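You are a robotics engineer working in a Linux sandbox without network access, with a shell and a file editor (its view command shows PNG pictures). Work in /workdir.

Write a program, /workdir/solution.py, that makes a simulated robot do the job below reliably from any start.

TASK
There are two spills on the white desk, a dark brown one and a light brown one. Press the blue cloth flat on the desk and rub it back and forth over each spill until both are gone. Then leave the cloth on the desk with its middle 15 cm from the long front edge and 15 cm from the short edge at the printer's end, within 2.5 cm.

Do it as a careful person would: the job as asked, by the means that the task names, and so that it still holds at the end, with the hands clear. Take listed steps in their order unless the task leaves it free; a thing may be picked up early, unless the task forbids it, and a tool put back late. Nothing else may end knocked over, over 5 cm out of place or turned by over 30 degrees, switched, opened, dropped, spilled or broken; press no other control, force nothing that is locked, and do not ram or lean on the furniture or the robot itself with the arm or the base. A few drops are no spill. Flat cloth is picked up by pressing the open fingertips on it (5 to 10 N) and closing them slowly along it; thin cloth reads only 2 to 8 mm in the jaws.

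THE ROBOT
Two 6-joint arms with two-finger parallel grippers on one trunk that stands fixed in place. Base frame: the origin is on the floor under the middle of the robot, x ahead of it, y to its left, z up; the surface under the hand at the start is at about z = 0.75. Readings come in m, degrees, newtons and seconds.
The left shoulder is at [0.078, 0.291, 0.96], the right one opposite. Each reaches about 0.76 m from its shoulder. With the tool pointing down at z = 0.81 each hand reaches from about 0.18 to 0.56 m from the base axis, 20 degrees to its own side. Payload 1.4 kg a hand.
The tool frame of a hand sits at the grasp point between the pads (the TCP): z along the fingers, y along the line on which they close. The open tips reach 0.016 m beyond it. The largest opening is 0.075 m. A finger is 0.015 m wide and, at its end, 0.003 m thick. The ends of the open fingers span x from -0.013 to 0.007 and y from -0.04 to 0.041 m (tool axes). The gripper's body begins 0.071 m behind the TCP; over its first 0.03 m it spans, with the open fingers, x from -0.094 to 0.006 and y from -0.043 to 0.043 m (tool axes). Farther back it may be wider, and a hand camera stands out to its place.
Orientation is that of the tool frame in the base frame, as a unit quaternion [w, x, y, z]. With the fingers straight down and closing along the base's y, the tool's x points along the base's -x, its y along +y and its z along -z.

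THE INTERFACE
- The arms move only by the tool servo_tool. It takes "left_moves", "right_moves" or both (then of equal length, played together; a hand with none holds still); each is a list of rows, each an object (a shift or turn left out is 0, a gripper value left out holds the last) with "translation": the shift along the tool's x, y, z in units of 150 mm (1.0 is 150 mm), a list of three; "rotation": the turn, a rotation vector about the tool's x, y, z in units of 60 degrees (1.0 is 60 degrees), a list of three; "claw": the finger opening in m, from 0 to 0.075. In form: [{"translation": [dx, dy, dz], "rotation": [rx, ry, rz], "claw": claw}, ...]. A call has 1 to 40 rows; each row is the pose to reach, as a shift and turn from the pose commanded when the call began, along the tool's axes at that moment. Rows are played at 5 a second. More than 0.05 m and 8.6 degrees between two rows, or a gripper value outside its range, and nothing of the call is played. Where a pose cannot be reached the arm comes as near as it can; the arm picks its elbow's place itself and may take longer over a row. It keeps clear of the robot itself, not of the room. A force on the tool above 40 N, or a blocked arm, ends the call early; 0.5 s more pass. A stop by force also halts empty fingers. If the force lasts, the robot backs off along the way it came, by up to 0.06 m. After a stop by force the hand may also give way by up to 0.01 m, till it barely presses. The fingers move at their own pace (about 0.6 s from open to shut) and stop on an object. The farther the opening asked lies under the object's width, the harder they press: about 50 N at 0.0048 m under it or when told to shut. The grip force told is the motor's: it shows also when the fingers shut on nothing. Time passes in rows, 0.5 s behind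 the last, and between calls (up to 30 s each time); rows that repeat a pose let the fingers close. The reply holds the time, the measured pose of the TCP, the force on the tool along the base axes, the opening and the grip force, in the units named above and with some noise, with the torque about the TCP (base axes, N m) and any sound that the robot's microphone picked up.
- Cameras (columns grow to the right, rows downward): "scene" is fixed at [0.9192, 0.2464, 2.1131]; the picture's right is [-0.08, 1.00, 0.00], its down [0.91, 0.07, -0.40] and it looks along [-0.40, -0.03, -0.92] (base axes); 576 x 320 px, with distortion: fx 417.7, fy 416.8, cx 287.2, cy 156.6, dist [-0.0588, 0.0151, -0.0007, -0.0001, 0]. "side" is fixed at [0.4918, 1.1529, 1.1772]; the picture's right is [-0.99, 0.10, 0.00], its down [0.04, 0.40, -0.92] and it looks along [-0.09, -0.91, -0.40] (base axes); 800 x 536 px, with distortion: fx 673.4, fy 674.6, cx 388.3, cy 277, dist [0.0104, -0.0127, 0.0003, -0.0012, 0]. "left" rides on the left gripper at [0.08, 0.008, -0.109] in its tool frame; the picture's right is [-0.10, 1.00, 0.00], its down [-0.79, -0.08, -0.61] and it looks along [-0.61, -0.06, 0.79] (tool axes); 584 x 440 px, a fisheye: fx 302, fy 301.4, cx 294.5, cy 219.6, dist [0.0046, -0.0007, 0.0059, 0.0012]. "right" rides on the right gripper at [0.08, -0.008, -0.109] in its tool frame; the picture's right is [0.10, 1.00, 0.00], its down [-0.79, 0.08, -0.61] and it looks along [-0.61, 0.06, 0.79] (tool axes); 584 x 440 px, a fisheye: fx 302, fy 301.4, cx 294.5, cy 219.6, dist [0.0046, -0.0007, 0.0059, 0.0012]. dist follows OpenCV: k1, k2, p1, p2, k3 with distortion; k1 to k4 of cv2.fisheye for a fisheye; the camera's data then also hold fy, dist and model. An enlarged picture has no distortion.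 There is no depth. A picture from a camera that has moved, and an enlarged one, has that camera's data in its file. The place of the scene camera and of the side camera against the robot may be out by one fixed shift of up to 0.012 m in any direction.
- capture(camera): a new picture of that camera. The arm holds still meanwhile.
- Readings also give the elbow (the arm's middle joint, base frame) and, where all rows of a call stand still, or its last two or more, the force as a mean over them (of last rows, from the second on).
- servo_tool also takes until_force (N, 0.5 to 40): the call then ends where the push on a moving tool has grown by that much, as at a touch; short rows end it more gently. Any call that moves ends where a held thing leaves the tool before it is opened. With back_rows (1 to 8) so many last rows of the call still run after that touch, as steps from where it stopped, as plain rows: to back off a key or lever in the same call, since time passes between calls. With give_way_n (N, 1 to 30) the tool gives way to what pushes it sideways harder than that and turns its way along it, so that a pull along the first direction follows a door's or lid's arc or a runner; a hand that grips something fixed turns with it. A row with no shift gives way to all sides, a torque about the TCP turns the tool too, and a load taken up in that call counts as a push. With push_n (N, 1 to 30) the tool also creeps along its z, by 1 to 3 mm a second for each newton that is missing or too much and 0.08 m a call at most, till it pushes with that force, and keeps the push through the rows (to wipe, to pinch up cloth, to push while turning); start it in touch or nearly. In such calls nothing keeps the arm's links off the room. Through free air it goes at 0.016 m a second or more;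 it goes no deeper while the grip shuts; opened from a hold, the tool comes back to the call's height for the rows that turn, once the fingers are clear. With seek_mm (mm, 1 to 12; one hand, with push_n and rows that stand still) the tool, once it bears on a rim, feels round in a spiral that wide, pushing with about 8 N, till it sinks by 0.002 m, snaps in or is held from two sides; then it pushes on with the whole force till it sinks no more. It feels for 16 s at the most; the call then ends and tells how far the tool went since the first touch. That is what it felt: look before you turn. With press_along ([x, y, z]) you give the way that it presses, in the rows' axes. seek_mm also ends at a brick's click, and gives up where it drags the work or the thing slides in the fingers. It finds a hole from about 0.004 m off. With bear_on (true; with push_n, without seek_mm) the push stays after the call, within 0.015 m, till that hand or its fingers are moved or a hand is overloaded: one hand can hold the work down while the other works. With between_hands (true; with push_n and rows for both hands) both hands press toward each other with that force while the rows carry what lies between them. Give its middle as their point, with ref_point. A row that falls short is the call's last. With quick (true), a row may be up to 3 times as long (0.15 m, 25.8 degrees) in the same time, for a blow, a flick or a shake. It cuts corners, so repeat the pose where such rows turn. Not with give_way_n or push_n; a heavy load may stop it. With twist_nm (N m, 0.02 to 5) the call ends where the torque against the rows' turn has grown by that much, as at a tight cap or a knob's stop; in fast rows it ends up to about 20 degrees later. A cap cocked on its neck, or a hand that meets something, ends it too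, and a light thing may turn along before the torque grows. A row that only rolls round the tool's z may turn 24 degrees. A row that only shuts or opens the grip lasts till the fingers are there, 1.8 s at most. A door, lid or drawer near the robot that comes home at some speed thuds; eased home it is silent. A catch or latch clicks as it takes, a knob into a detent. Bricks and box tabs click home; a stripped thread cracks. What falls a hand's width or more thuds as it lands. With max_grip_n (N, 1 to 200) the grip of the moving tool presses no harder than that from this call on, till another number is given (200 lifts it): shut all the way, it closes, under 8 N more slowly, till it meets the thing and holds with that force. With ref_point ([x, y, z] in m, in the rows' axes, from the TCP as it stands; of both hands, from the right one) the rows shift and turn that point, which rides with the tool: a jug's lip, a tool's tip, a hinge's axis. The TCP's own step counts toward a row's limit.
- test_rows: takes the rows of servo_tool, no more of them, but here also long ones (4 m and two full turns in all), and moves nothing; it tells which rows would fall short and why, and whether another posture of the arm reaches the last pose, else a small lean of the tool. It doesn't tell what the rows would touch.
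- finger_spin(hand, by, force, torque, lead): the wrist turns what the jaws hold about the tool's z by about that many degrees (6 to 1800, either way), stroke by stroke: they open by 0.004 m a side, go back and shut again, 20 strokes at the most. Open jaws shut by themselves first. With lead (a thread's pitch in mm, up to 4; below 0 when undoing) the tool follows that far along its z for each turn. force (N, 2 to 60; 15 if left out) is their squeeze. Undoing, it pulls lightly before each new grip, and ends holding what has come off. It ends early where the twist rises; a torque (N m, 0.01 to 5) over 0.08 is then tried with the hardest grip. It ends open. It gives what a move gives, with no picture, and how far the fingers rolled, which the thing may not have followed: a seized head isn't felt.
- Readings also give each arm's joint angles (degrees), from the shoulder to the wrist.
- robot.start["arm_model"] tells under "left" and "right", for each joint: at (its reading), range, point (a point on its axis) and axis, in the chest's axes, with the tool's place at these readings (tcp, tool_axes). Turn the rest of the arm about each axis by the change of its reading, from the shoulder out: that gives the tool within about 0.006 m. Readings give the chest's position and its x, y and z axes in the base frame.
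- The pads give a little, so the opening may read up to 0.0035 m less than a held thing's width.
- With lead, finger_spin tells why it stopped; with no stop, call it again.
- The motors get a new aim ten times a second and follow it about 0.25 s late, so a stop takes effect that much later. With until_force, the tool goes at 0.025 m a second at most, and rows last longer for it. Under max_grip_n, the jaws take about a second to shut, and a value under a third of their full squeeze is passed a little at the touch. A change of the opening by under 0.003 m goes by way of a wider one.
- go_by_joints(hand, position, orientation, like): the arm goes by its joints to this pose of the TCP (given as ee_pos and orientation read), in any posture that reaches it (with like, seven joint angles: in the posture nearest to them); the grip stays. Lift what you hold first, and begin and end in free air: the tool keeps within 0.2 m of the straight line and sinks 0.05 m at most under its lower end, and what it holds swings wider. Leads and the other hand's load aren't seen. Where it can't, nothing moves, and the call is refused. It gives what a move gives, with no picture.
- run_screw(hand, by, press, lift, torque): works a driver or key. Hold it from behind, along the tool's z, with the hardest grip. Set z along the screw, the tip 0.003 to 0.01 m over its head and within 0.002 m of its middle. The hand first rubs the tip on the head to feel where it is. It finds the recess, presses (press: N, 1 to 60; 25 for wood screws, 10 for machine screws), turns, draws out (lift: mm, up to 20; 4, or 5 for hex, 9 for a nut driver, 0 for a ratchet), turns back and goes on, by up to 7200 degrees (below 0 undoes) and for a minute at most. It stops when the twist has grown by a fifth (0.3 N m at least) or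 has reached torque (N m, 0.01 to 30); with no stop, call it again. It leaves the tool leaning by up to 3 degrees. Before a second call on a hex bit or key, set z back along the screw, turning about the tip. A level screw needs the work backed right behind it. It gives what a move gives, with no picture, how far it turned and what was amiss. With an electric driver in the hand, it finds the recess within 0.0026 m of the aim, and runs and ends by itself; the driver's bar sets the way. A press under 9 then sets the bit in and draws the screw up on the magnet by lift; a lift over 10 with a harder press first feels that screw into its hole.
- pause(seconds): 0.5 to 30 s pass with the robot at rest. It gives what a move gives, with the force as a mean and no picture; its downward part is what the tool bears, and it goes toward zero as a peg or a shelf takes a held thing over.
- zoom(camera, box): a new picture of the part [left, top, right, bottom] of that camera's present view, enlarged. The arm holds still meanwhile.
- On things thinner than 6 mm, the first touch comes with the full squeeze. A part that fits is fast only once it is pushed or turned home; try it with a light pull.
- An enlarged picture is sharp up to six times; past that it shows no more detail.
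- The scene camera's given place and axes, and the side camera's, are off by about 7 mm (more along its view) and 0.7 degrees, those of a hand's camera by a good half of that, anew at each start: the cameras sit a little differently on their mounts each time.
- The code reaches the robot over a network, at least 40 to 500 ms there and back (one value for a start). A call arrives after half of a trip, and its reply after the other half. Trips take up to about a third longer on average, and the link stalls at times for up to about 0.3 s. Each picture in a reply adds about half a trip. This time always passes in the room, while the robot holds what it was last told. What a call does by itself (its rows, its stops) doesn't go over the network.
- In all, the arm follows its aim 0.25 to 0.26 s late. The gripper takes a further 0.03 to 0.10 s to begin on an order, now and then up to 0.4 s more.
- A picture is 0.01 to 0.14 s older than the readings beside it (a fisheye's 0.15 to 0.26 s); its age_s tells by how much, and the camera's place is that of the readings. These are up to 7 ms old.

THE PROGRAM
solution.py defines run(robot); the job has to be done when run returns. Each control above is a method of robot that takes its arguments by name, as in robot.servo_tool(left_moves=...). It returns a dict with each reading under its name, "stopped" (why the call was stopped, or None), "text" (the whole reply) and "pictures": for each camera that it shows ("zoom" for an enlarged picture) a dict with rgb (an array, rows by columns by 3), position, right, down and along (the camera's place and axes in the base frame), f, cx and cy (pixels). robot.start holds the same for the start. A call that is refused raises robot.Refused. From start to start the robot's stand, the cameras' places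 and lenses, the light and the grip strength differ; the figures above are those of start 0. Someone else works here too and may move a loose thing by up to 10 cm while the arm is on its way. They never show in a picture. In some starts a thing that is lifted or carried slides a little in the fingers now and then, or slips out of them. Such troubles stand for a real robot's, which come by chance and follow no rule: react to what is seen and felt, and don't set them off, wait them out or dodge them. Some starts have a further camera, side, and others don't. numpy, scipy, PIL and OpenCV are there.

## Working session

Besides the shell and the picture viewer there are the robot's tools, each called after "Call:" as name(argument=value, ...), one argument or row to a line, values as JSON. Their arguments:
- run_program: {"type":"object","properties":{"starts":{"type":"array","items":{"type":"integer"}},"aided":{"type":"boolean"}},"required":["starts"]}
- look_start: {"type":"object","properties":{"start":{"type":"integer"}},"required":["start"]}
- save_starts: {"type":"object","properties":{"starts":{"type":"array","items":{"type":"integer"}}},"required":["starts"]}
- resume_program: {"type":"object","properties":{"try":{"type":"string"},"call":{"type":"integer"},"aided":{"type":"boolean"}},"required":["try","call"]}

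Start 0 reads:
time_s: 0.0
left_ee_pos: [0.299, 0.1509, 0.9888]
left_orientation: [0.003, 0.002, 1.0, 0.002]
left_ft_force: [0.1, 0.5, 0.6]
left_torque: [0.03, -0.06, -0.01]
left_grip_width: 0.075
left_grip_force: 0.1
left_joint angles: [28.0, 10.1, 0.0, 91.4, 78.1, 90.4, 27.8]
left_elbow: [0.1199, 0.2685, 1.2193]
right_ee_pos: [0.3046, -0.1337, 0.9936]
right_orientation: [0.001, -0.001, 1.0, 0.005]
right_ft_force: [0.2, 0.7, 0.2]
right_torque: [0.02, 0.01, 0.0]
right_grip_width: 0.0747
right_grip_force: 0.1
right_joint angles: [29.7, 13.2, 0.0, 86.8, 79.7, 89.5, 29.6]
right_elbow: [0.1299, -0.2582, 1.2197]
chest position: [-0.0001, 0.0, 0.9599]
chest axes: [[1.0, -0.0002, 0.0], [0.0002, 1.0, 0.0], [0.0, 0.0, 1.0]]
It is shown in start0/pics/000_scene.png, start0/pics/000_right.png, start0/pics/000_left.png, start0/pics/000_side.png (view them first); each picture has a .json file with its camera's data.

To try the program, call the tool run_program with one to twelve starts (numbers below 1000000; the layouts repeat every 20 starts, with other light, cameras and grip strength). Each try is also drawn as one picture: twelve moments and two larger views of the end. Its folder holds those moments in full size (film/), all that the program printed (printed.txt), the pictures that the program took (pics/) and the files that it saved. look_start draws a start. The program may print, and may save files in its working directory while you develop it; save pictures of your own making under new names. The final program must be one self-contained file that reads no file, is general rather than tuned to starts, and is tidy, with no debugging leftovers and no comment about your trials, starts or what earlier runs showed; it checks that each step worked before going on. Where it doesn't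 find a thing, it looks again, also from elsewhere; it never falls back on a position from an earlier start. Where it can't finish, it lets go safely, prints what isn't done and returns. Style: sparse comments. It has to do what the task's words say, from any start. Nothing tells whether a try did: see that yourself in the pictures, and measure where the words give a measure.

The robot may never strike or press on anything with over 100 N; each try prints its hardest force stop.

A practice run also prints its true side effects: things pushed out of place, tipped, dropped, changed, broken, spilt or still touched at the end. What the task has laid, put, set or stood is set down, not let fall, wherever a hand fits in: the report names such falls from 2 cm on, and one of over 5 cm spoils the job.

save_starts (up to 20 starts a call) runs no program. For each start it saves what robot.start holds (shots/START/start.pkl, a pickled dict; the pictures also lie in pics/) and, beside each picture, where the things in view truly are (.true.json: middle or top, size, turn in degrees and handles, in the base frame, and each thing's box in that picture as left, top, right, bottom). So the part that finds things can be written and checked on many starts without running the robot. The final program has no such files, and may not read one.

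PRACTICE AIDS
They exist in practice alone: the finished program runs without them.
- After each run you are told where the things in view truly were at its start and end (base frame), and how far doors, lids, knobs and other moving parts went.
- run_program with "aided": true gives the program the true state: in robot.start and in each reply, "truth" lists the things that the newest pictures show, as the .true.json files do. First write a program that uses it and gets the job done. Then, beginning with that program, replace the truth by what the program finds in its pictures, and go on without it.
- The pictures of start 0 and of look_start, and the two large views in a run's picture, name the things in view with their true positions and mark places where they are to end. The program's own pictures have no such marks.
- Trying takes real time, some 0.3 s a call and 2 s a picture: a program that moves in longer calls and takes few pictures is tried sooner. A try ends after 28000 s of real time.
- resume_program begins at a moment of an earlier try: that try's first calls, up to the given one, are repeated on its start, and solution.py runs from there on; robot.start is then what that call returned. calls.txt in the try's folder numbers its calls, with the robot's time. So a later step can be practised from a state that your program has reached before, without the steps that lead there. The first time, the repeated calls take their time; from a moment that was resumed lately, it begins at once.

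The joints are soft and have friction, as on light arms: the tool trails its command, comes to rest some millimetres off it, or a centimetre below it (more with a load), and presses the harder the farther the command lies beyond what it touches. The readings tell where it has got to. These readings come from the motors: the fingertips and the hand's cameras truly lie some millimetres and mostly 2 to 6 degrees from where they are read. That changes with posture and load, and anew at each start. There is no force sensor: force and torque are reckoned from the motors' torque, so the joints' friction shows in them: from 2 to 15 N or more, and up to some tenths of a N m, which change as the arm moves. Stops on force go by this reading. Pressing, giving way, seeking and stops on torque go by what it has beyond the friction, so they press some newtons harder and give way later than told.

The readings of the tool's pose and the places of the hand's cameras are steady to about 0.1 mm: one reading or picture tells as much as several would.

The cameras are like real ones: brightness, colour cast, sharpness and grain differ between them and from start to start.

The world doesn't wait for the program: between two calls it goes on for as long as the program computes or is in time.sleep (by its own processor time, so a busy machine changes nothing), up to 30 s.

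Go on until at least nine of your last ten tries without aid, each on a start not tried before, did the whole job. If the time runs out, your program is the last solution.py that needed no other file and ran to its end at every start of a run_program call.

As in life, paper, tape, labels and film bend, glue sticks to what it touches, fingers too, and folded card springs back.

```bash
cd /workdir; ls -laR . | head -60; cat start0/pics/*.json; nproc; python3 -c "import cv2,numpy,scipy;print(cv2.__version__,numpy.__version__,scipy.__version__)"
```

```text
.:
total 16
drwxr-xr-x  4 agent agent 4096 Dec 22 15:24 .
drwxr-xr-x 22 root  root  4096 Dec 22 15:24 ..
drwxr-xr-x  2 agent agent 4096 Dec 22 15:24 pics
drwxr-xr-x  3 agent agent 4096 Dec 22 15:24 start0

./pics:
total 8
drwxr-xr-x 2 agent agent 4096 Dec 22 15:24 .
drwxr-xr-x 4 agent agent 4096 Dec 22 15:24 ..

./start0:
total 12
drwxr-xr-x 3 agent agent 4096 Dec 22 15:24 .
drwxr-xr-x 4 agent agent 4096 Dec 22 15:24 ..
drwxr-xr-x 2 agent agent 4096 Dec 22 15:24 pics

./start0/pics:
total 1368
drwxr-xr-x 2 agent agent   4096 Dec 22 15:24 .
drwxr-xr-x 3 agent agent   4096 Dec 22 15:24 ..
-rw-r--r-- 1 agent agent    274 Jan  1  1970 000_left.json
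-rw-r--r-- 1 agent agent 303189 Jan  1  1970 000_left.png
-rw-r--r-- 1 agent agent    272 Jan  1  1970 000_right.json
-rw-r--r-- 1 agent agent 322675 Jan  1  1970 000_right.png
-rw-r--r-- 1 agent agent    278 Jan  1  1970 000_scene.json
-rw-r--r-- 1 agent agent 260452 Jan  1  1970 000_scene.png
-rw-r--r-- 1 agent agent    277 Jan  1  1970 000_side.json
-rw-r--r-- 1 agent agent 480394 Jan  1  1970 000_side.png
{"position": [0.2175, 0.1583, 1.0976], "right": [0.1005, 0.9949, 0.0046], "down": [0.7814, -0.0817, 0.6187], "along": [0.616, -0.0585, -0.7857], "f": 302.0, "cx": 294.5, "cy": 219.6, "fy": 301.4, "dist": [0.0046, -0.0007, 0.0059, 0.0012], "model": "fisheye", "age_s": 0.184}{"position": [0.2245, -0.1427, 1.1031], "right": [-0.0994, 0.995, 0.0113], "down": [0.7852, 0.0715, 0.6151], "along": [0.6112, 0.07, -0.7884], "f": 302.0, "cx": 294.5, "cy": 219.6, "fy": 301.4, "dist": [0.0046, -0.0007, 0.0059, 0.0012], "model": "fisheye", "age_s": 0.216}{"position": [0.9192, 0.2464, 2.1131], "right": [-0.0754, 0.9972, 0.0], "down": [0.9142, 0.0691, -0.3993], "along": [-0.3982, -0.0301, -0.9168], "f": 417.7, "cx": 287.2, "cy": 156.6, "fy": 416.8, "dist": [-0.0588, 0.0151, -0.0007, -0.0001, 0], "model": "radial", "age_s": 0.108}{"position": [0.4918, 1.1529, 1.1772], "right": [-0.9947, 0.1032, 0.0], "down": [0.0412, 0.3976, -0.9166], "along": [-0.0946, -0.9117, -0.3998], "f": 673.4, "cx": 388.3, "cy": 277.0, "fy": 674.6, "dist": [0.0104, -0.0127, 0.0003, -0.0012, 0], "model": "radial", "age_s": 0.105}2
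4.12.0 2.3.5 1.16.1
```

View /workdir/start0/pics/000_scene.png

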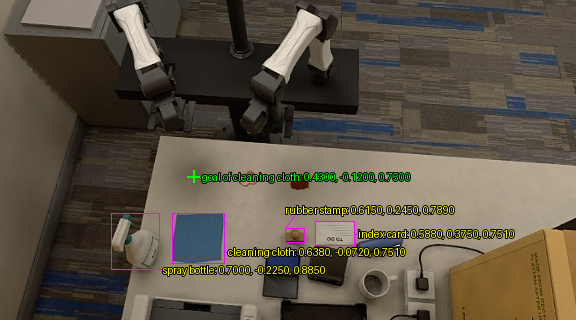

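View /workdir/start0/pics/000_right.png

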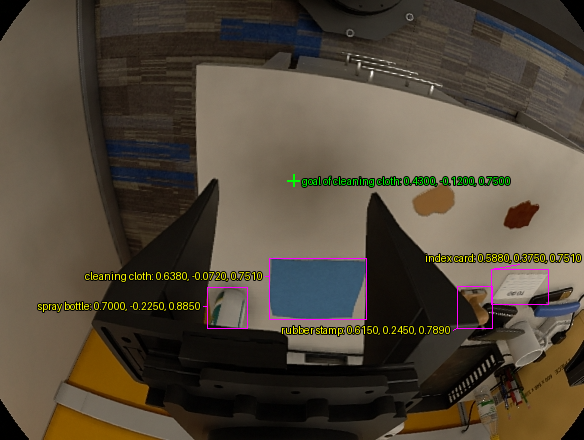

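View /workdir/start0/pics/000_left.png

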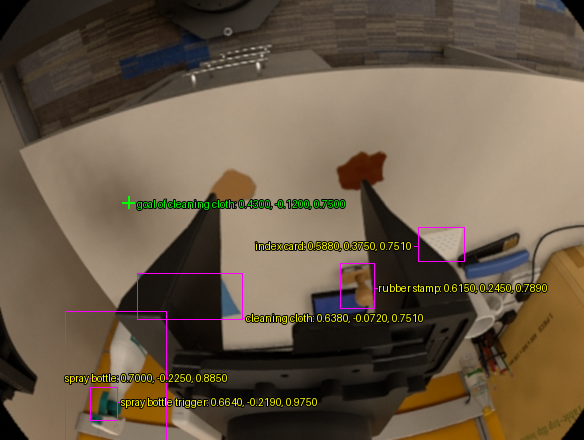

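View /workdir/start0/pics/000_side.png

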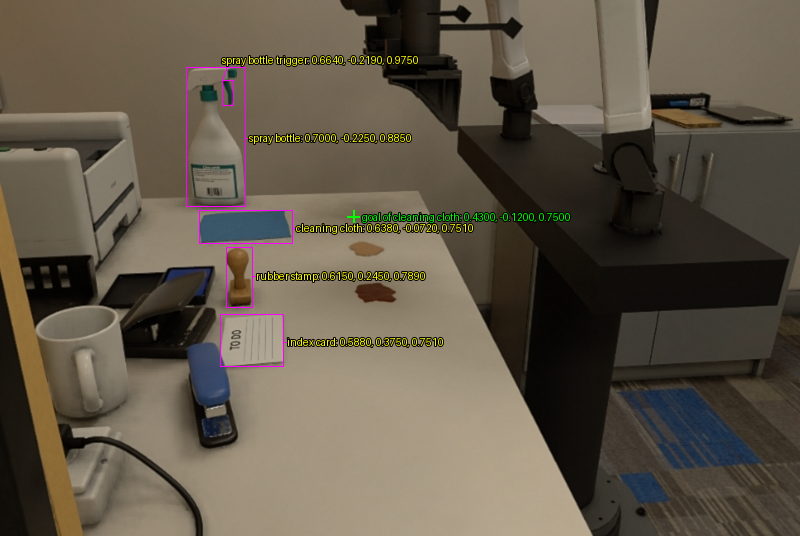

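Call:
save_starts(
  starts=[0,1,2,3,4,5,6,7,8,9,10,11,12,13,14,15,16,17,18,19],
)

```text
shots/0: start.pkl, pics/000_scene.true.json, pics/000_right.true.json, pics/000_left.true.json, pics/000_side.true.json
shots/1: start.pkl, pics/000_scene.true.json, pics/000_right.true.json, pics/000_left.true.json, pics/000_side.true.json
shots/2: start.pkl, pics/000_scene.true.json, pics/000_right.true.json, pics/000_left.true.json, pics/000_side.true.json
shots/3: start.pkl, pics/000_scene.true.json, pics/000_right.true.json, pics/000_left.true.json, pics/000_side.true.json
shots/4: start.pkl, pics/000_scene.true.json, pics/000_right.true.json, pics/000_left.true.json, pics/000_side.true.json
shots/5: start.pkl, pics/000_scene.true.json, pics/000_right.true.json, pics/000_left.true.json, pics/000_side.true.json
shots/6: start.pkl, pics/000_scene.true.json, pics/000_right.true.json, pics/000_left.true.json, pics/000_side.true.json
shots/7: start.pkl, pics/000_scene.true.json, pics/000_right.true.json, pics/000_left.true.json, pics/000_side.true.json
shots/8: start.pkl, pics/000_scene.true.json, pics/000_right.true.json, pics/000_left.true.json, pics/000_side.true.json
shots/9: start.pkl, pics/000_scene.true.json, pics/000_right.true.json, pics/000_left.true.json, pics/000_side.true.json
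shots/10: start.pkl, pics/000_scene.true.json, pics/000_right.true.json, pics/000_left.true.json, pics/000_side.true.json
shots/11: start.pkl, pics/000_scene.true.json, pics/000_right.true.json, pics/000_left.true.json, pics/000_side.true.json
shots/12: start.pkl, pics/000_scene.true.json, pics/000_right.true.json, pics/000_left.true.json, pics/000_side.true.json
shots/13: start.pkl, pics/000_scene.true.json, pics/000_right.true.json, pics/000_left.true.json, pics/000_side.true.json
shots/14: start.pkl, pics/000_scene.true.json, pics/000_right.true.json, pics/000_left.true.json, pics/000_side.true.json
shots/15: start.pkl, pics/000_scene.true.json, pics/000_right.true.json, pics/000_left.true.json, pics/000_side.true.json
shots/16: start.pkl, pics/000_scene.true.json, pics/000_right.true.json, pics/000_left.true.json, pics/000_side.true.json
shots/17: start.pkl, pics/000_scene.true.json, pics/000_right.true.json, pics/000_left.true.json, pics/000_side.true.json
shots/18: start.pkl, pics/000_scene.true.json, pics/000_right.true.json, pics/000_left.true.json, pics/000_side.true.json
shots/19: start.pkl, pics/000_scene.true.json, pics/000_right.true.json, pics/000_left.true.json, pics/000_side.true.json
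```

```bash
cd /workdir; ls shots/0 shots/0/pics; cat shots/0/pics/000_scene.true.json; echo; python3 -c "
import pickle
s=pickle.load(open('shots/0/start.pkl','rb'))
for k,v in s.items():
    if k=='pictures':
        for c,p in v.items(): print(c,{a:(b if a!='rgb' else (b.shape,b.dtype)) for a,b in p.items()})
    else: print(k,repr(v))
"
python3 - <<'E'
import cv2,numpy as np
for n in range(2):
    ims=[cv2.imread(f'/workdir/shots/{i}/pics/000_scene.png') for i in range(n*10,n*10+10)]
    for i,im in enumerate(ims): cv2.putText(im,str(n*10+i),(5,25),0,1,(0,255,255),2)
    ims+= [np.zeros_like(ims[0])]*2
    cv2.imwrite(f'/workdir/m_scene{n}.png',np.vstack([np.hstack(ims[r*3:r*3+3]) for r in range(4)]))
E
```

```text
shots/0:
pics
start.pkl

shots/0/pics:
000_left.json
000_left.png
000_left.true.json
000_right.json
000_right.png
000_right.true.json
000_scene.json
000_scene.png
000_scene.true.json
000_side.json
000_side.png
000_side.true.json
{"time_s": 0.0, "things": [{"name": "cleaning cloth", "centre": [0.638, -0.072, 0.751], "corners": [[0.723, -0.142, 0.751], [0.706, 0.014, 0.751], [0.549, 0.0, 0.751], [0.566, -0.157, 0.751]], "top_z": 0.752, "own_corners": [[0.549, 0.0, 0.751], [0.566, -0.157, 0.751], [0.723, -0.142, 0.751], [0.706, 0.014, 0.751]], "lies_open": 1.0, "box": [172, 213, 224, 263]}, {"name": "desk right end", "top": [0.47, 0.23, 0.75], "size": [0.92, 0.34], "yaw": -90.0}, {"name": "spray bottle trigger", "centre": [0.664, -0.219, 0.975], "handles": [[0.657, -0.218, 0.97]], "moves": "turns", "axis": [-0.17, -0.98, 0.0], "pivot": [0.668, -0.219, 0.998], "now": -0.0, "shut_open": [0.0, 20.0]}, {"name": "rubber stamp", "centre": [0.615, 0.245, 0.789], "size": [0.062, 0.032, 0.078], "yaw": -85.0, "tilt": 0, "foot_top_z": [0.75, 0.828], "handles": [[0.615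, 0.245, 0.811]], "box": [285, 228, 304, 242]}, {"name": "spray bottle", "centre": [0.7, -0.225, 0.885], "size": [0.111, 0.058, 0.27], "yaw": -10.0, "tilt": 0, "foot_top_z": [0.75, 1.02], "box": [111, 213, 159, 269]}, {"name": "index card", "centre": [0.588, 0.375, 0.751], "size": [0.127, 0.076, 0.002], "yaw": -87.0, "tilt": 0, "foot_top_z": [0.75, 0.752], "box": [315, 221, 354, 245]}]}
stopped None
text 'time_s: 0.0\nleft_ee_pos: [0.299, 0.1509, 0.9888]\nleft_orientation: [0.003, 0.002, 1.0, 0.002]\nleft_ft_force: [0.1, 0.5, 0.6]\nleft_torque: [0.03, -0.06, -0.01]\nleft_grip_width: 0.075\nleft_grip_force: 0.1\nleft_joint angles: [28.0, 10.1, 0.0, 91.4, 78.1, 90.4, 27.8]\nleft_elbow: [0.1199, 0.2685, 1.2193]\nright_ee_pos: [0.3046, -0.1337, 0.9936]\nright_orientation: [0.001, -0.001, 1.0, 0.005]\nright_ft_force: [0.2, 0.7, 0.2]\nright_torque: [0.02, 0.01, 0.0]\nright_grip_width: 0.0747\nright_grip_force: 0.1\nright_joint angles: [29.7, 13.2, 0.0, 86.8, 79.7, 89.5, 29.6]\nright_elbow: [0.1299, -0.2582, 1.2197]\nchest position: [-0.0001, 0.0, 0.9599]\nchest axes: [[1.0, -0.0002, 0.0], [0.0002, 1.0, 0.0], [0.0, 0.0, 1.0]]'
time_s 0.0
left_ee_pos [0.299, 0.1509, 0.9888]
left_orientation [0.003, 0.002, 1.0, 0.002]
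left_ft_force [0.1, 0.5, 0.6]
left_torque [0.03, -0.06, -0.01]
left_grip_width 0.075
left_grip_force 0.1
left_joint angles [28.0, 10.1, 0.0, 91.4, 78.1, 90.4, 27.8]
left_elbow [0.1199, 0.2685, 1.2193]
right_ee_pos [0.3046, -0.1337, 0.9936]
right_orientation [0.001, -0.001, 1.0, 0.005]
right_ft_force [0.2, 0.7, 0.2]
right_torque [0.02, 0.01, 0.0]
right_grip_width 0.0747
right_grip_force 0.1
right_joint angles [29.7, 13.2, 0.0, 86.8, 79.7, 89.5, 29.6]
right_elbow [0.1299, -0.2582, 1.2197]
chest position [-0.0001, 0.0, 0.9599]
chest axes [[1.0, -0.0002, 0.0], [0.0002, 1.0, 0.0], [0.0, 0.0, 1.0]]
scene {'position': array([0.9192, 0.2464, 2.1131]), 'right': array([-0.0754,  0.9972,  0.    ]), 'down': array([ 0.9142,  0.0691, -0.3993]), 'along': array([-0.3982, -0.0301, -0.9168]), 'f': 417.7, 'cx': 287.2, 'cy': 156.6, 'fy': 416.8, 'dist': array([-0.0588,  0.0151, -0.0007, -0.0001,  0.    ]), 'model': 'radial', 'age_s': 0.108, 'rgb': ((320, 576, 3), dtype('uint8'))}
right {'position': array([ 0.2245, -0.1427,  1.1031]), 'right': array([-0.0994,  0.995 ,  0.0113]), 'down': array([0.7852, 0.0715, 0.6151]), 'along': array([ 0.6112,  0.07  , -0.7884]), 'f': 302.0, 'cx': 294.5, 'cy': 219.6, 'fy': 301.4, 'dist': array([ 0.0046, -0.0007,  0.0059,  0.0012]), 'model': 'fisheye', 'age_s': 0.216, 'rgb': ((440, 584, 3), dtype('uint8'))}
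left {'position': array([0.2175, 0.1583, 1.0976]), 'right': array([0.1005, 0.9949, 0.0046]), 'down': array([ 0.7814, -0.0817,  0.6187]), 'along': array([ 0.616 , -0.0585, -0.7857]), 'f': 302.0, 'cx': 294.5, 'cy': 219.6, 'fy': 301.4, 'dist': array([ 0.0046, -0.0007,  0.0059,  0.0012]), 'model': 'fisheye', 'age_s': 0.184, 'rgb': ((440, 584, 3), dtype('uint8'))}
side {'position': array([0.4918, 1.1529, 1.1772]), 'right': array([-0.9947,  0.1032,  0.    ]), 'down': array([ 0.0412,  0.3976, -0.9166]), 'along': array([-0.0946, -0.9117, -0.3998]), 'f': 673.4, 'cx': 388.3, 'cy': 277.0, 'fy': 674.6, 'dist': array([ 0.0104, -0.0127,  0.0003, -0.0012,  0.    ]), 'model': 'radial', 'age_s': 0.105, 'rgb': ((536, 800, 3), dtype('uint8'))}
arm_model {'left': {'at': [27.99, 10.15, 0.0, 91.45, 78.08, 90.35, 27.8], 'range': [[-148.0, 173.0], [-88.0, 118.0], [0.0, 0.0], [2.0, 175.0], [-88.0, 88.0], [2.0, 178.0], [-118.0, 118.0]], 'point': [[0.06, 0.3, -0.0409], [0.0776, 0.2906, 0.0], [0.0776, 0.2906, 0.0], [0.1187, 0.2688, 0.2599], [0.3413, 0.1505, 0.2694], [0.3766, 0.1318, 0.1956], [0.342, 0.1504, 0.1601]], 'axis': [[0.0, 0.0, -1.0], [0.4693, 0.8831, 0.0], [0.0, 0.0, 0.0], [0.4693, 0.8831, 0.0], [0.4693, 0.8831, 0.0], [0.883, -0.4693, 0.0056], [-0.0078, -0.0028, 1.0]], 'slides': [False, False, False, False, False, False, False], 'tcp': [0.299, 0.1509, 0.0288], 'tool_axes': [[-1.0, 0.0032, -0.0078], [0.0032, 1.0, 0.0029], [0.0078, 0.0028, -1.0]]}, 'right': {'at': [29.72, 13.17, 0.0, 86.77, 79.68, 89.52, 29.6], 'range': [[-148.0, 173.0], [-88.0, 118.0], [0.0, 0.0], [2.0, 175.0], [-88.0, 88.0], [2.0, 178.0], [-118.0, 118.0]], 'point': [[0.06, -0.3, -0.0409], [0.0774, -0.2901, 0.0], [0.0774, -0.2901, 0.0], [0.1296, -0.2602, 0.2571], [0.3482, -0.1355, 0.2739], [0.3829, -0.1157, 0.2001], [0.3487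, -0.1349, 0.1646]], 'axis': [[0.0, 0.0, 1.0], [-0.4957, 0.8685, 0.0], [0.0, 0.0, 0.0], [-0.4957, 0.8685, 0.0], [-0.4957, 0.8685, 0.0], [-0.8684, -0.4957, -0.0066], [0.0016, 0.0105, -0.9999]], 'slides': [False, False, False, False, False, False, False], 'tcp': [0.3049, -0.1336, 0.0335], 'tool_axes': [[-1.0, -0.0021, -0.0016], [-0.0021, 0.9999, 0.0105], [0.0016, 0.0105, -0.9999]]}}
```

View /workdir/m_scene0.png

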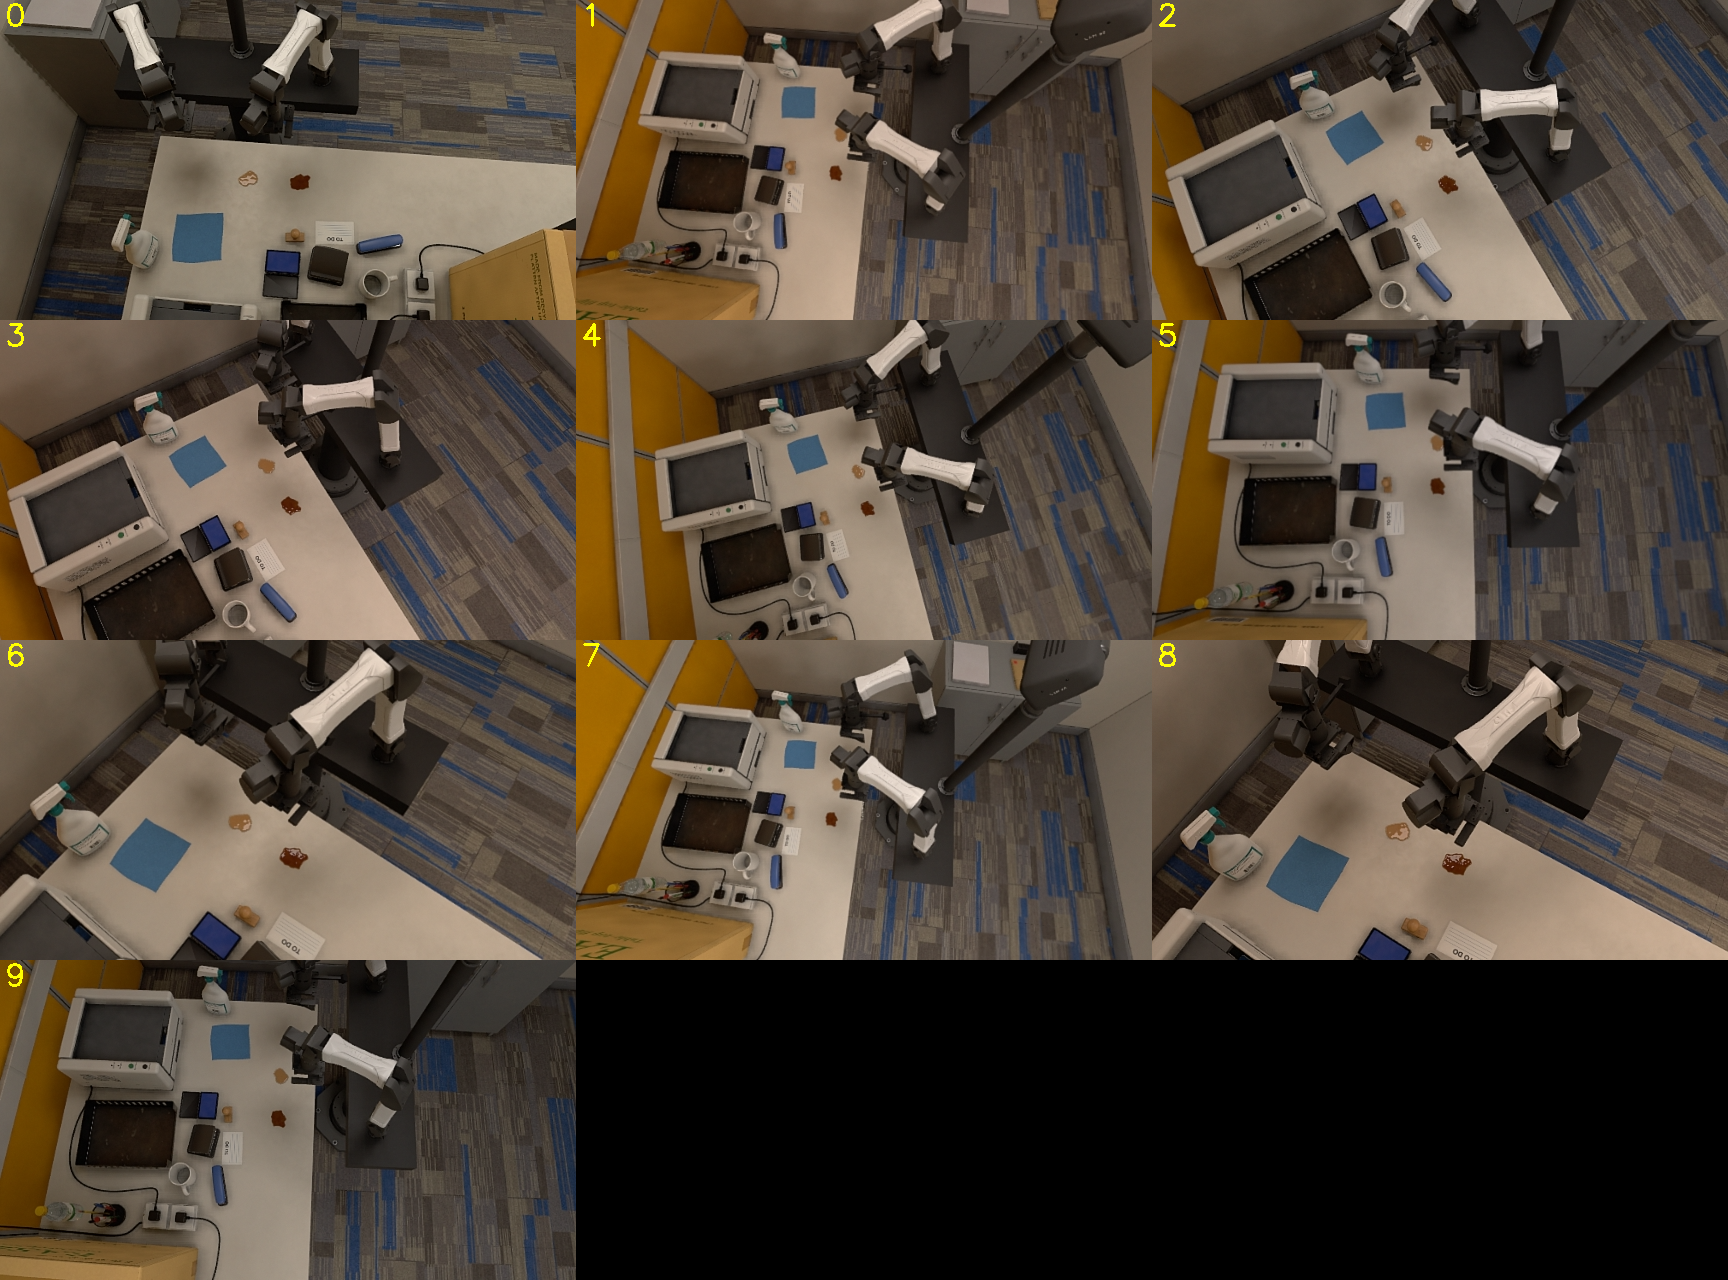

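View /workdir/m_scene1.png

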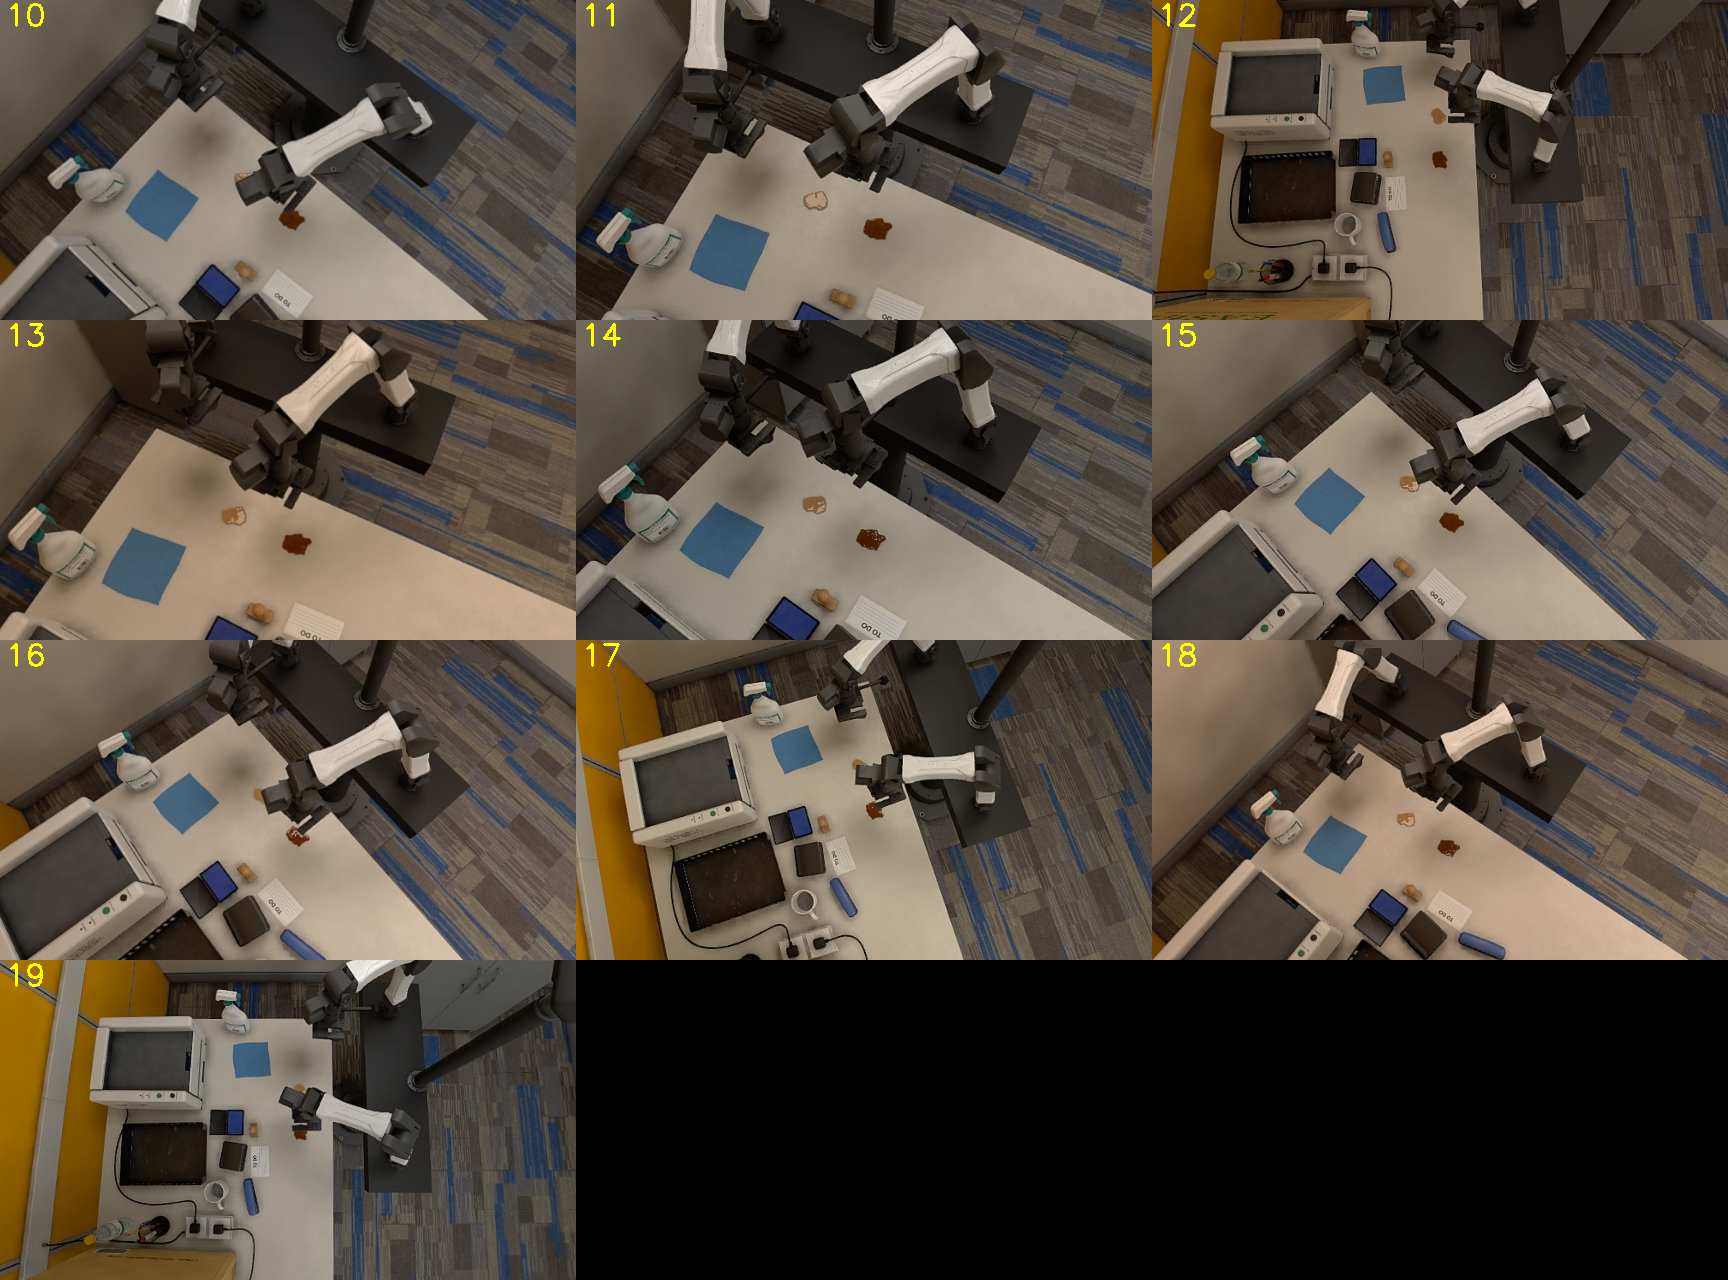

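```bash
cd /workdir; python3 - <<'E'
import json,pickle,numpy as np,cv2
for i in range(20):
    th={}
    for c in ['scene','left','right','side']:
        try:
            for t in json.load(open(f'shots/{i}/pics/000_{c}.true.json'))['things']: th[t['name']]=t
        except Exception as e: pass
    s=pickle.load(open(f'shots/{i}/start.pkl','rb'))
    c=np.array(th['cleaning cloth']['own_corners'])
    d=c[2]-c[1]
    print(i,'cloth',th['cleaning cloth']['centre'],round(np.degrees(np.arctan2(d[1],d[0]))),round(np.linalg.norm(d),3),'desk',th['desk right end']['top'],th['desk right end']['yaw'],'bottle',th['spray bottle']['centre'][:2],'stamp',th['rubber stamp']['centre'][:2],'card',th['index card']['centre'][:2],s['left_ee_pos'],s['right_ee_pos'],s['chest position'],len(th))
print(th.keys())
for i in range(20):
    s=pickle.load(open(f'shots/{i}/start.pkl','rb'))
    print(i,{k:(p['rgb'].shape[:2],p['f'],p['model'],p['position'].round(2).tolist()) for k,p in s['pictures'].items() if k!='left'})
for cam in ['left','right']:
    ims=[cv2.resize(cv2.imread(f'/workdir/shots/{i}/pics/000_{cam}.png'),(438,330)) for i in range(16)]
    for i,im in enumerate(ims): cv2.putText(im,str(i),(5,25),0,1,(0,255,255),2)
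    cv2.imwrite(f'/workdir/m_{cam}.png',np.vstack([np.hstack(ims[r*4:r*4+4]) for r in range(4)]))
E
```

```text
0 cloth [0.638, -0.072, 0.751] 5 0.158 desk [0.47, 0.23, 0.75] -90.0 bottle [0.7, -0.225] stamp [0.615, 0.245] card [0.588, 0.375] [0.299, 0.1509, 0.9888] [0.3046, -0.1337, 0.9936] [-0.0001, 0.0, 0.9599] 6Traceback (most recent call last):
  File "<stdin>", line 11, in <module>
KeyError: 'spray bottle'
```

View /workdir/m_right.png

```text
The path /workdir/m_right.png does not exist. Please provide a valid path.
```

```bash
cd /workdir; python3 - <<'E'
import json,pickle,numpy as np,cv2
for i in range(20):
    th={}
    for c in ['scene','left','right','side']:
        try:
            for t in json.load(open(f'shots/{i}/pics/000_{c}.true.json'))['things']: th[t['name']]=t
        except Exception as e: pass
    s=pickle.load(open(f'shots/{i}/start.pkl','rb'))
    c=np.array(th['cleaning cloth']['own_corners'])
    d=c[2]-c[1]
    print(i,'cloth',th['cleaning cloth']['centre'],round(np.degrees(np.arctan2(d[1],d[0]))),round(np.linalg.norm(d),3),'desk',th['desk right end']['top'],th['desk right end']['yaw'],{k[:12]:v.get('centre')[:2] for k,v in th.items() if k not in('cleaning cloth','desk right end','spray bottle trigger')},s['left_ee_pos'],s['right_ee_pos'],s['chest position'])
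for i in range(20):
    s=pickle.load(open(f'shots/{i}/start.pkl','rb'))
    print(i,{k:(p['rgb'].shape[:2],p['f'],p['model'],p['position'].round(2).tolist()) for k,p in s['pictures'].items() if k!='left'})
for cam in ['left','right']:
    ims=[cv2.resize(cv2.imread(f'/workdir/shots/{i}/pics/000_{cam}.png'),(438,330)) for i in range(16)]
    for i,im in enumerate(ims): cv2.putText(im,str(i),(5,25),0,1,(0,255,255),2)
    cv2.imwrite(f'/workdir/m_{cam}.png',np.vstack([np.hstack(ims[r*4:r*4+4]) for r in range(4)]))
E
```

```text
0 cloth [0.638, -0.072, 0.751] 5 0.158 desk [0.47, 0.23, 0.75] -90.0 {'rubber stamp': [0.615, 0.245], 'spray bottle': [0.7, -0.225], 'index card': [0.588, 0.375]} [0.299, 0.1509, 0.9888] [0.3046, -0.1337, 0.9936] [-0.0001, 0.0, 0.9599]
1 cloth [0.688, -0.122, 0.751] 5 0.158 desk [0.52, 0.18, 0.75] -90.0 {'rubber stamp': [0.665, 0.195], 'index card': [0.638, 0.325]} [0.3098, 0.1253, 0.9518] [0.3103, -0.1219, 0.97] [-0.0001, -0.0, 0.96]
2 cloth [0.638, -0.122, 0.751] 5 0.158 desk [0.47, 0.18, 0.75] -90.0 {'spray bottle': [0.7, -0.275], 'rubber stamp': [0.615, 0.195], 'index card': [0.588, 0.325]} [0.3011, 0.1459, 1.0007] [0.3647, -0.1494, 0.9457] [-0.0001, 0.0, 0.9601]
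3 cloth [0.638, -0.072, 0.751] 5 0.158 desk [0.47, 0.23, 0.75] -90.0 {'rubber stamp': [0.615, 0.245], 'index card': [0.588, 0.375], 'ink pad': [0.698, 0.212]} [0.3092, 0.1247, 0.968] [0.26, -0.0792, 1.0012] [-0.0001, 0.0001, 0.96]
4 cloth [0.688, -0.122, 0.751] 5 0.158 desk [0.52, 0.18, 0.75] -90.0 {'rubber stamp': [0.665, 0.195], 'spray bottle': [0.75, -0.275], 'index card': [0.638, 0.325]} [0.3199, 0.0937, 0.9525] [0.3428, -0.1957, 0.9107] [-0.0, 0.0, 0.9601]
5 cloth [0.638, -0.122, 0.751] 5 0.158 desk [0.47, 0.18, 0.75] -90.0 {'rubber stamp': [0.615, 0.195], 'spray bottle': [0.7, -0.275], 'index card': [0.588, 0.325]} [0.3068, 0.1354, 0.9851] [0.353, -0.1741, 0.9617] [0.0, 0.0, 0.96]
6 cloth [0.638, -0.072, 0.751] 5 0.158 desk [0.47, 0.23, 0.75] -90.0 {'rubber stamp': [0.615, 0.245], 'index card': [0.588, 0.375], 'ink pad': [0.698, 0.212], 'hole punch l': [0.69, 0.356], 'spray bottle': [0.7, -0.225], 'hole punch': [0.7, 0.355]} [0.3396, 0.2018, 0.9591] [0.3177, -0.0928, 0.9731] [-0.0, 0.0002, 0.9599]
7 cloth [0.688, -0.122, 0.751] 5 0.158 desk [0.52, 0.18, 0.75] -90.0 {'rubber stamp': [0.665, 0.195], 'spray bottle': [0.75, -0.275]} [0.3143, 0.1131, 0.9886] [0.3573, -0.1671, 0.9385] [-0.0001, -0.0, 0.96]
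8 cloth [0.638, -0.122, 0.751] 5 0.158 desk [0.47, 0.18, 0.75] -90.0 {'rubber stamp': [0.615, 0.195], 'index card': [0.588, 0.325], 'spray bottle': [0.7, -0.275], 'hole punch l': [0.69, 0.306], 'ink pad': [0.698, 0.162], 'hole punch': [0.7, 0.305], 'stapler arm': [0.62, 0.469], 'stapler': [0.62, 0.47]} [0.3577, 0.1663, 0.9375] [0.3532, -0.1752, 0.9538] [0.0, -0.0001, 0.9598]
9 cloth [0.638, -0.072, 0.751] 5 0.158 desk [0.47, 0.23, 0.75] -90.0 {'rubber stamp': [0.615, 0.245], 'spray bottle': [0.7, -0.225]} [0.2895, 0.1656, 1.0085] [0.3073, -0.1298, 0.9975] [-0.0, 0.0001, 0.9599]
10 cloth [0.688, -0.122, 0.751] 5 0.158 desk [0.52, 0.18, 0.75] -90.0 {'rubber stamp': [0.665, 0.195], 'index card': [0.638, 0.325], 'ink pad': [0.748, 0.162], 'hole punch l': [0.74, 0.306], 'spray bottle': [0.75, -0.275], 'hole punch': [0.75, 0.305]} [0.3757, 0.1254, 0.9121] [0.3459, -0.1876, 0.9656] [-0.0001, 0.0002, 0.9599]
11 cloth [0.638, -0.122, 0.751] 5 0.158 desk [0.47, 0.18, 0.75] -90.0 {'spray bottle': [0.7, -0.275], 'rubber stamp': [0.615, 0.195], 'index card': [0.588, 0.325]} [0.3103, 0.1257, 1.0071] [0.3477, -0.1859, 0.911] [0.0, -0.0002, 0.96]
12 cloth [0.638, -0.072, 0.751] 5 0.158 desk [0.47, 0.23, 0.75] -90.0 {'spray bottle': [0.7, -0.225], 'rubber stamp': [0.615, 0.245], 'index card': [0.588, 0.375]} [0.2991, 0.1505, 1.0021] [0.3639, -0.1494, 0.9108] [0.0001, -0.0001, 0.96]
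13 cloth [0.688, -0.122, 0.751] 5 0.158 desk [0.52, 0.18, 0.75] -90.0 {'rubber stamp': [0.665, 0.195], 'index card': [0.638, 0.325], 'ink pad': [0.748, 0.162], 'hole punch l': [0.74, 0.306], 'hole punch': [0.75, 0.305]} [0.3753, 0.124, 0.9115] [0.3058, -0.1332, 0.9783] [0.0, 0.0, 0.9599]
14 cloth [0.638, -0.122, 0.751] 5 0.158 desk [0.47, 0.18, 0.75] -90.0 {'spray bottle': [0.7, -0.275], 'rubber stamp': [0.615, 0.195], 'index card': [0.588, 0.325], 'ink pad': [0.698, 0.162], 'hole punch l': [0.69, 0.306]} [0.319, 0.1023, 0.96] [0.3866, -0.166, 0.9108] [0.0001, -0.0002, 0.96]
15 cloth [0.688, -0.122, 0.751] 5 0.158 desk [0.52, 0.18, 0.75] -90.0 {'rubber stamp': [0.665, 0.195], 'index card': [0.638, 0.325], 'ink pad': [0.748, 0.162], 'hole punch l': [0.74, 0.306], 'hole punch': [0.75, 0.305]} [0.3704, 0.1418, 0.9117] [0.2986, -0.1468, 1.0059] [-0.0, 0.0, 0.9602]
16 cloth [0.638, -0.122, 0.751] 5 0.158 desk [0.47, 0.18, 0.75] -90.0 {'rubber stamp': [0.615, 0.195], 'index card': [0.588, 0.325], 'hole punch l': [0.69, 0.306], 'ink pad': [0.698, 0.162], 'hole punch': [0.7, 0.305], 'stapler arm': [0.62, 0.469], 'stapler': [0.62, 0.47], 'spray bottle': [0.7, -0.275], 'ink pad lid': [0.772, 0.162]} [0.354, 0.1778, 0.9109] [0.3087, -0.129, 0.9979] [0.0, 0.0001, 0.9601]
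17 cloth [0.638, -0.122, 0.751] 5 0.158 desk [0.47, 0.18, 0.75] -90.0 {'rubber stamp': [0.615, 0.195], 'index card': [0.588, 0.325], 'spray bottle': [0.7, -0.275], 'hole punch l': [0.69, 0.306], 'ink pad': [0.698, 0.162], 'hole punch': [0.7, 0.305], 'stapler arm': [0.62, 0.469], 'stapler': [0.62, 0.47]} [0.3505, 0.1782, 0.957] [0.3666, -0.1453, 0.9112] [0.0001, -0.0001, 0.9599]
18 cloth [0.638, -0.122, 0.751] 5 0.158 desk [0.47, 0.18, 0.75] -90.0 {'spray bottle': [0.7, -0.275], 'rubber stamp': [0.615, 0.195], 'index card': [0.588, 0.325], 'ink pad': [0.698, 0.162], 'hole punch l': [0.69, 0.306]} [0.3157, 0.1084, 0.9362] [0.3981, -0.2142, 0.9111] [0.0001, -0.0, 0.96]
19 cloth [0.638, -0.122, 0.751] 5 0.158 desk [0.47, 0.18, 0.75] -90.0 {'rubber stamp': [0.615, 0.195], 'index card': [0.588, 0.325], 'ink pad': [0.698, 0.162], 'hole punch l': [0.69, 0.306], 'hole punch': [0.7, 0.305], 'stapler arm': [0.62, 0.469], 'stapler': [0.62, 0.47], 'ink pad lid': [0.772, 0.162]} [0.3649, 0.1516, 0.9109] [0.2999, -0.1435, 1.0101] [0.0, 0.0, 0.9599]
0 {'scene': ((320, 576), 417.7, 'radial', [0.92, 0.25, 2.11]), 'right': ((440, 584), 302.0, 'fisheye', [0.22, -0.14, 1.1]), 'side': ((536, 800), 673.4, 'radial', [0.49, 1.15, 1.18])}
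1 {'scene': ((320, 576), 245.8, 'radial', [0.32, 0.34, 1.84]), 'right': ((440, 584), 302.0, 'fisheye', [0.23, -0.13, 1.08]), 'side': ((536, 800), 620.9, 'radial', [0.53, 1.08, 1.26])}
2 {'scene': ((320, 576), 410.1, 'radial', [0.61, 0.48, 2.17]), 'right': ((440, 584), 302.0, 'fisheye', [0.28, -0.16, 1.06]), 'side': ((536, 800), 732.7, 'radial', [0.04, 1.06, 1.07])}
3 {'scene': ((320, 576), 406.2, 'radial', [0.66, 0.63, 2.13]), 'right': ((440, 584), 302.0, 'fisheye', [0.18, -0.09, 1.11]), 'side': ((536, 800), 732.7, 'radial', [0.43, -0.72, 1.05])}
4 {'scene': ((320, 576), 240.8, 'radial', [0.49, 0.25, 1.86]), 'right': ((440, 584), 302.0, 'fisheye', [0.26, -0.2, 1.02]), 'side': ((536, 800), 698.6, 'radial', [1.09, -0.52, 1.13])}
5 {'scene': ((320, 576), 279.8, 'radial', [0.43, 0.36, 1.85]), 'right': ((440, 584), 302.0, 'fisheye', [0.27, -0.18, 1.07]), 'side': ((536, 800), 607.1, 'radial', [0.29, 1.08, 1.25])}
6 {'scene': ((320, 576), 403.5, 'radial', [0.7, 0.43, 1.8]), 'right': ((440, 584), 302.0, 'fisheye', [0.24, -0.1, 1.08]), 'side': ((536, 800), 677.4, 'radial', [0.36, 1.16, 1.15])}
7 {'scene': ((320, 576), 228.7, 'radial', [0.31, 0.39, 1.83]), 'right': ((440, 584), 302.0, 'fisheye', [0.28, -0.18, 1.05]), 'side': ((536, 800), 647.4, 'radial', [0.66, -0.73, 1.15])}
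8 {'scene': ((320, 576), 417.7, 'radial', [0.69, 0.33, 1.81]), 'right': ((440, 584), 302.0, 'fisheye', [0.27, -0.18, 1.06]), 'side': ((536, 800), 619.3, 'radial', [0.62, -0.71, 1.21])}
9 {'scene': ((320, 576), 370.2, 'radial', [0.37, 0.63, 2.15]), 'right': ((440, 584), 302.0, 'fisheye', [0.23, -0.14, 1.11]), 'side': ((536, 800), 721.7, 'radial', [0.3, 1.17, 1.1])}
10 {'scene': ((320, 576), 370.7, 'radial', [0.54, 0.22, 1.86]), 'right': ((440, 584), 302.0, 'fisheye', [0.27, -0.2, 1.08]), 'side': ((536, 800), 617.3, 'radial', [0.09, 1.01, 1.22])}
11 {'scene': ((320, 576), 417.7, 'radial', [0.6, 0.25, 1.85]), 'right': ((440, 584), 302.0, 'fisheye', [0.27, -0.19, 1.02]), 'side': ((536, 800), 598.6, 'radial', [-0.06, 0.94, 1.28])}
12 {'scene': ((320, 576), 375.8, 'radial', [0.41, 0.59, 2.17]), 'right': ((440, 584), 302.0, 'fisheye', [0.28, -0.16, 1.02]), 'side': ((536, 800), 705.1, 'radial', [0.19, 1.15, 1.11])}
13 {'scene': ((320, 576), 417.7, 'radial', [0.77, 0.31, 1.8]), 'right': ((440, 584), 302.0, 'fisheye', [0.23, -0.14, 1.09]), 'side': ((536, 800), 697.6, 'radial', [0.07, 1.04, 1.11])}
14 {'scene': ((320, 576), 417.7, 'radial', [0.74, 0.38, 1.79]), 'right': ((440, 584), 302.0, 'fisheye', [0.31, -0.17, 1.02]), 'side': ((536, 800), 714.4, 'radial', [1.28, 0.36, 1.27])}
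15 {'scene': ((320, 576), 360.8, 'radial', [0.65, 0.33, 1.84]), 'right': ((440, 584), 302.0, 'fisheye', [0.22, -0.16, 1.12]), 'side': ((536, 800), 726.9, 'radial', [0.65, -0.76, 1.04])}
16 {'scene': ((320, 576), 339.8, 'radial', [0.61, 0.38, 1.82]), 'right': ((440, 584), 302.0, 'fisheye', [0.23, -0.14, 1.11]), 'side': ((536, 800), 715.7, 'radial', [0.44, -0.73, 1.23])}
17 {'scene': ((320, 576), 390.7, 'radial', [0.54, 0.43, 2.19]), 'right': ((440, 584), 302.0, 'fisheye', [0.29, -0.15, 1.02]), 'side': ((536, 800), 712.8, 'radial', [0.14, 1.09, 1.1])}
18 {'scene': ((320, 576), 417.7, 'radial', [0.79, 0.43, 2.13]), 'right': ((440, 584), 302.0, 'fisheye', [0.32, -0.22, 1.02]), 'side': ((536, 800), 674.9, 'radial', [-0.05, 0.99, 1.16])}
19 {'scene': ((320, 576), 263.6, 'radial', [0.46, 0.28, 1.86]), 'right': ((440, 584), 302.0, 'fisheye', [0.22, -0.15, 1.12]), 'side': ((536, 800), 732.7, 'radial', [1.24, -0.17, 1.23])}
```

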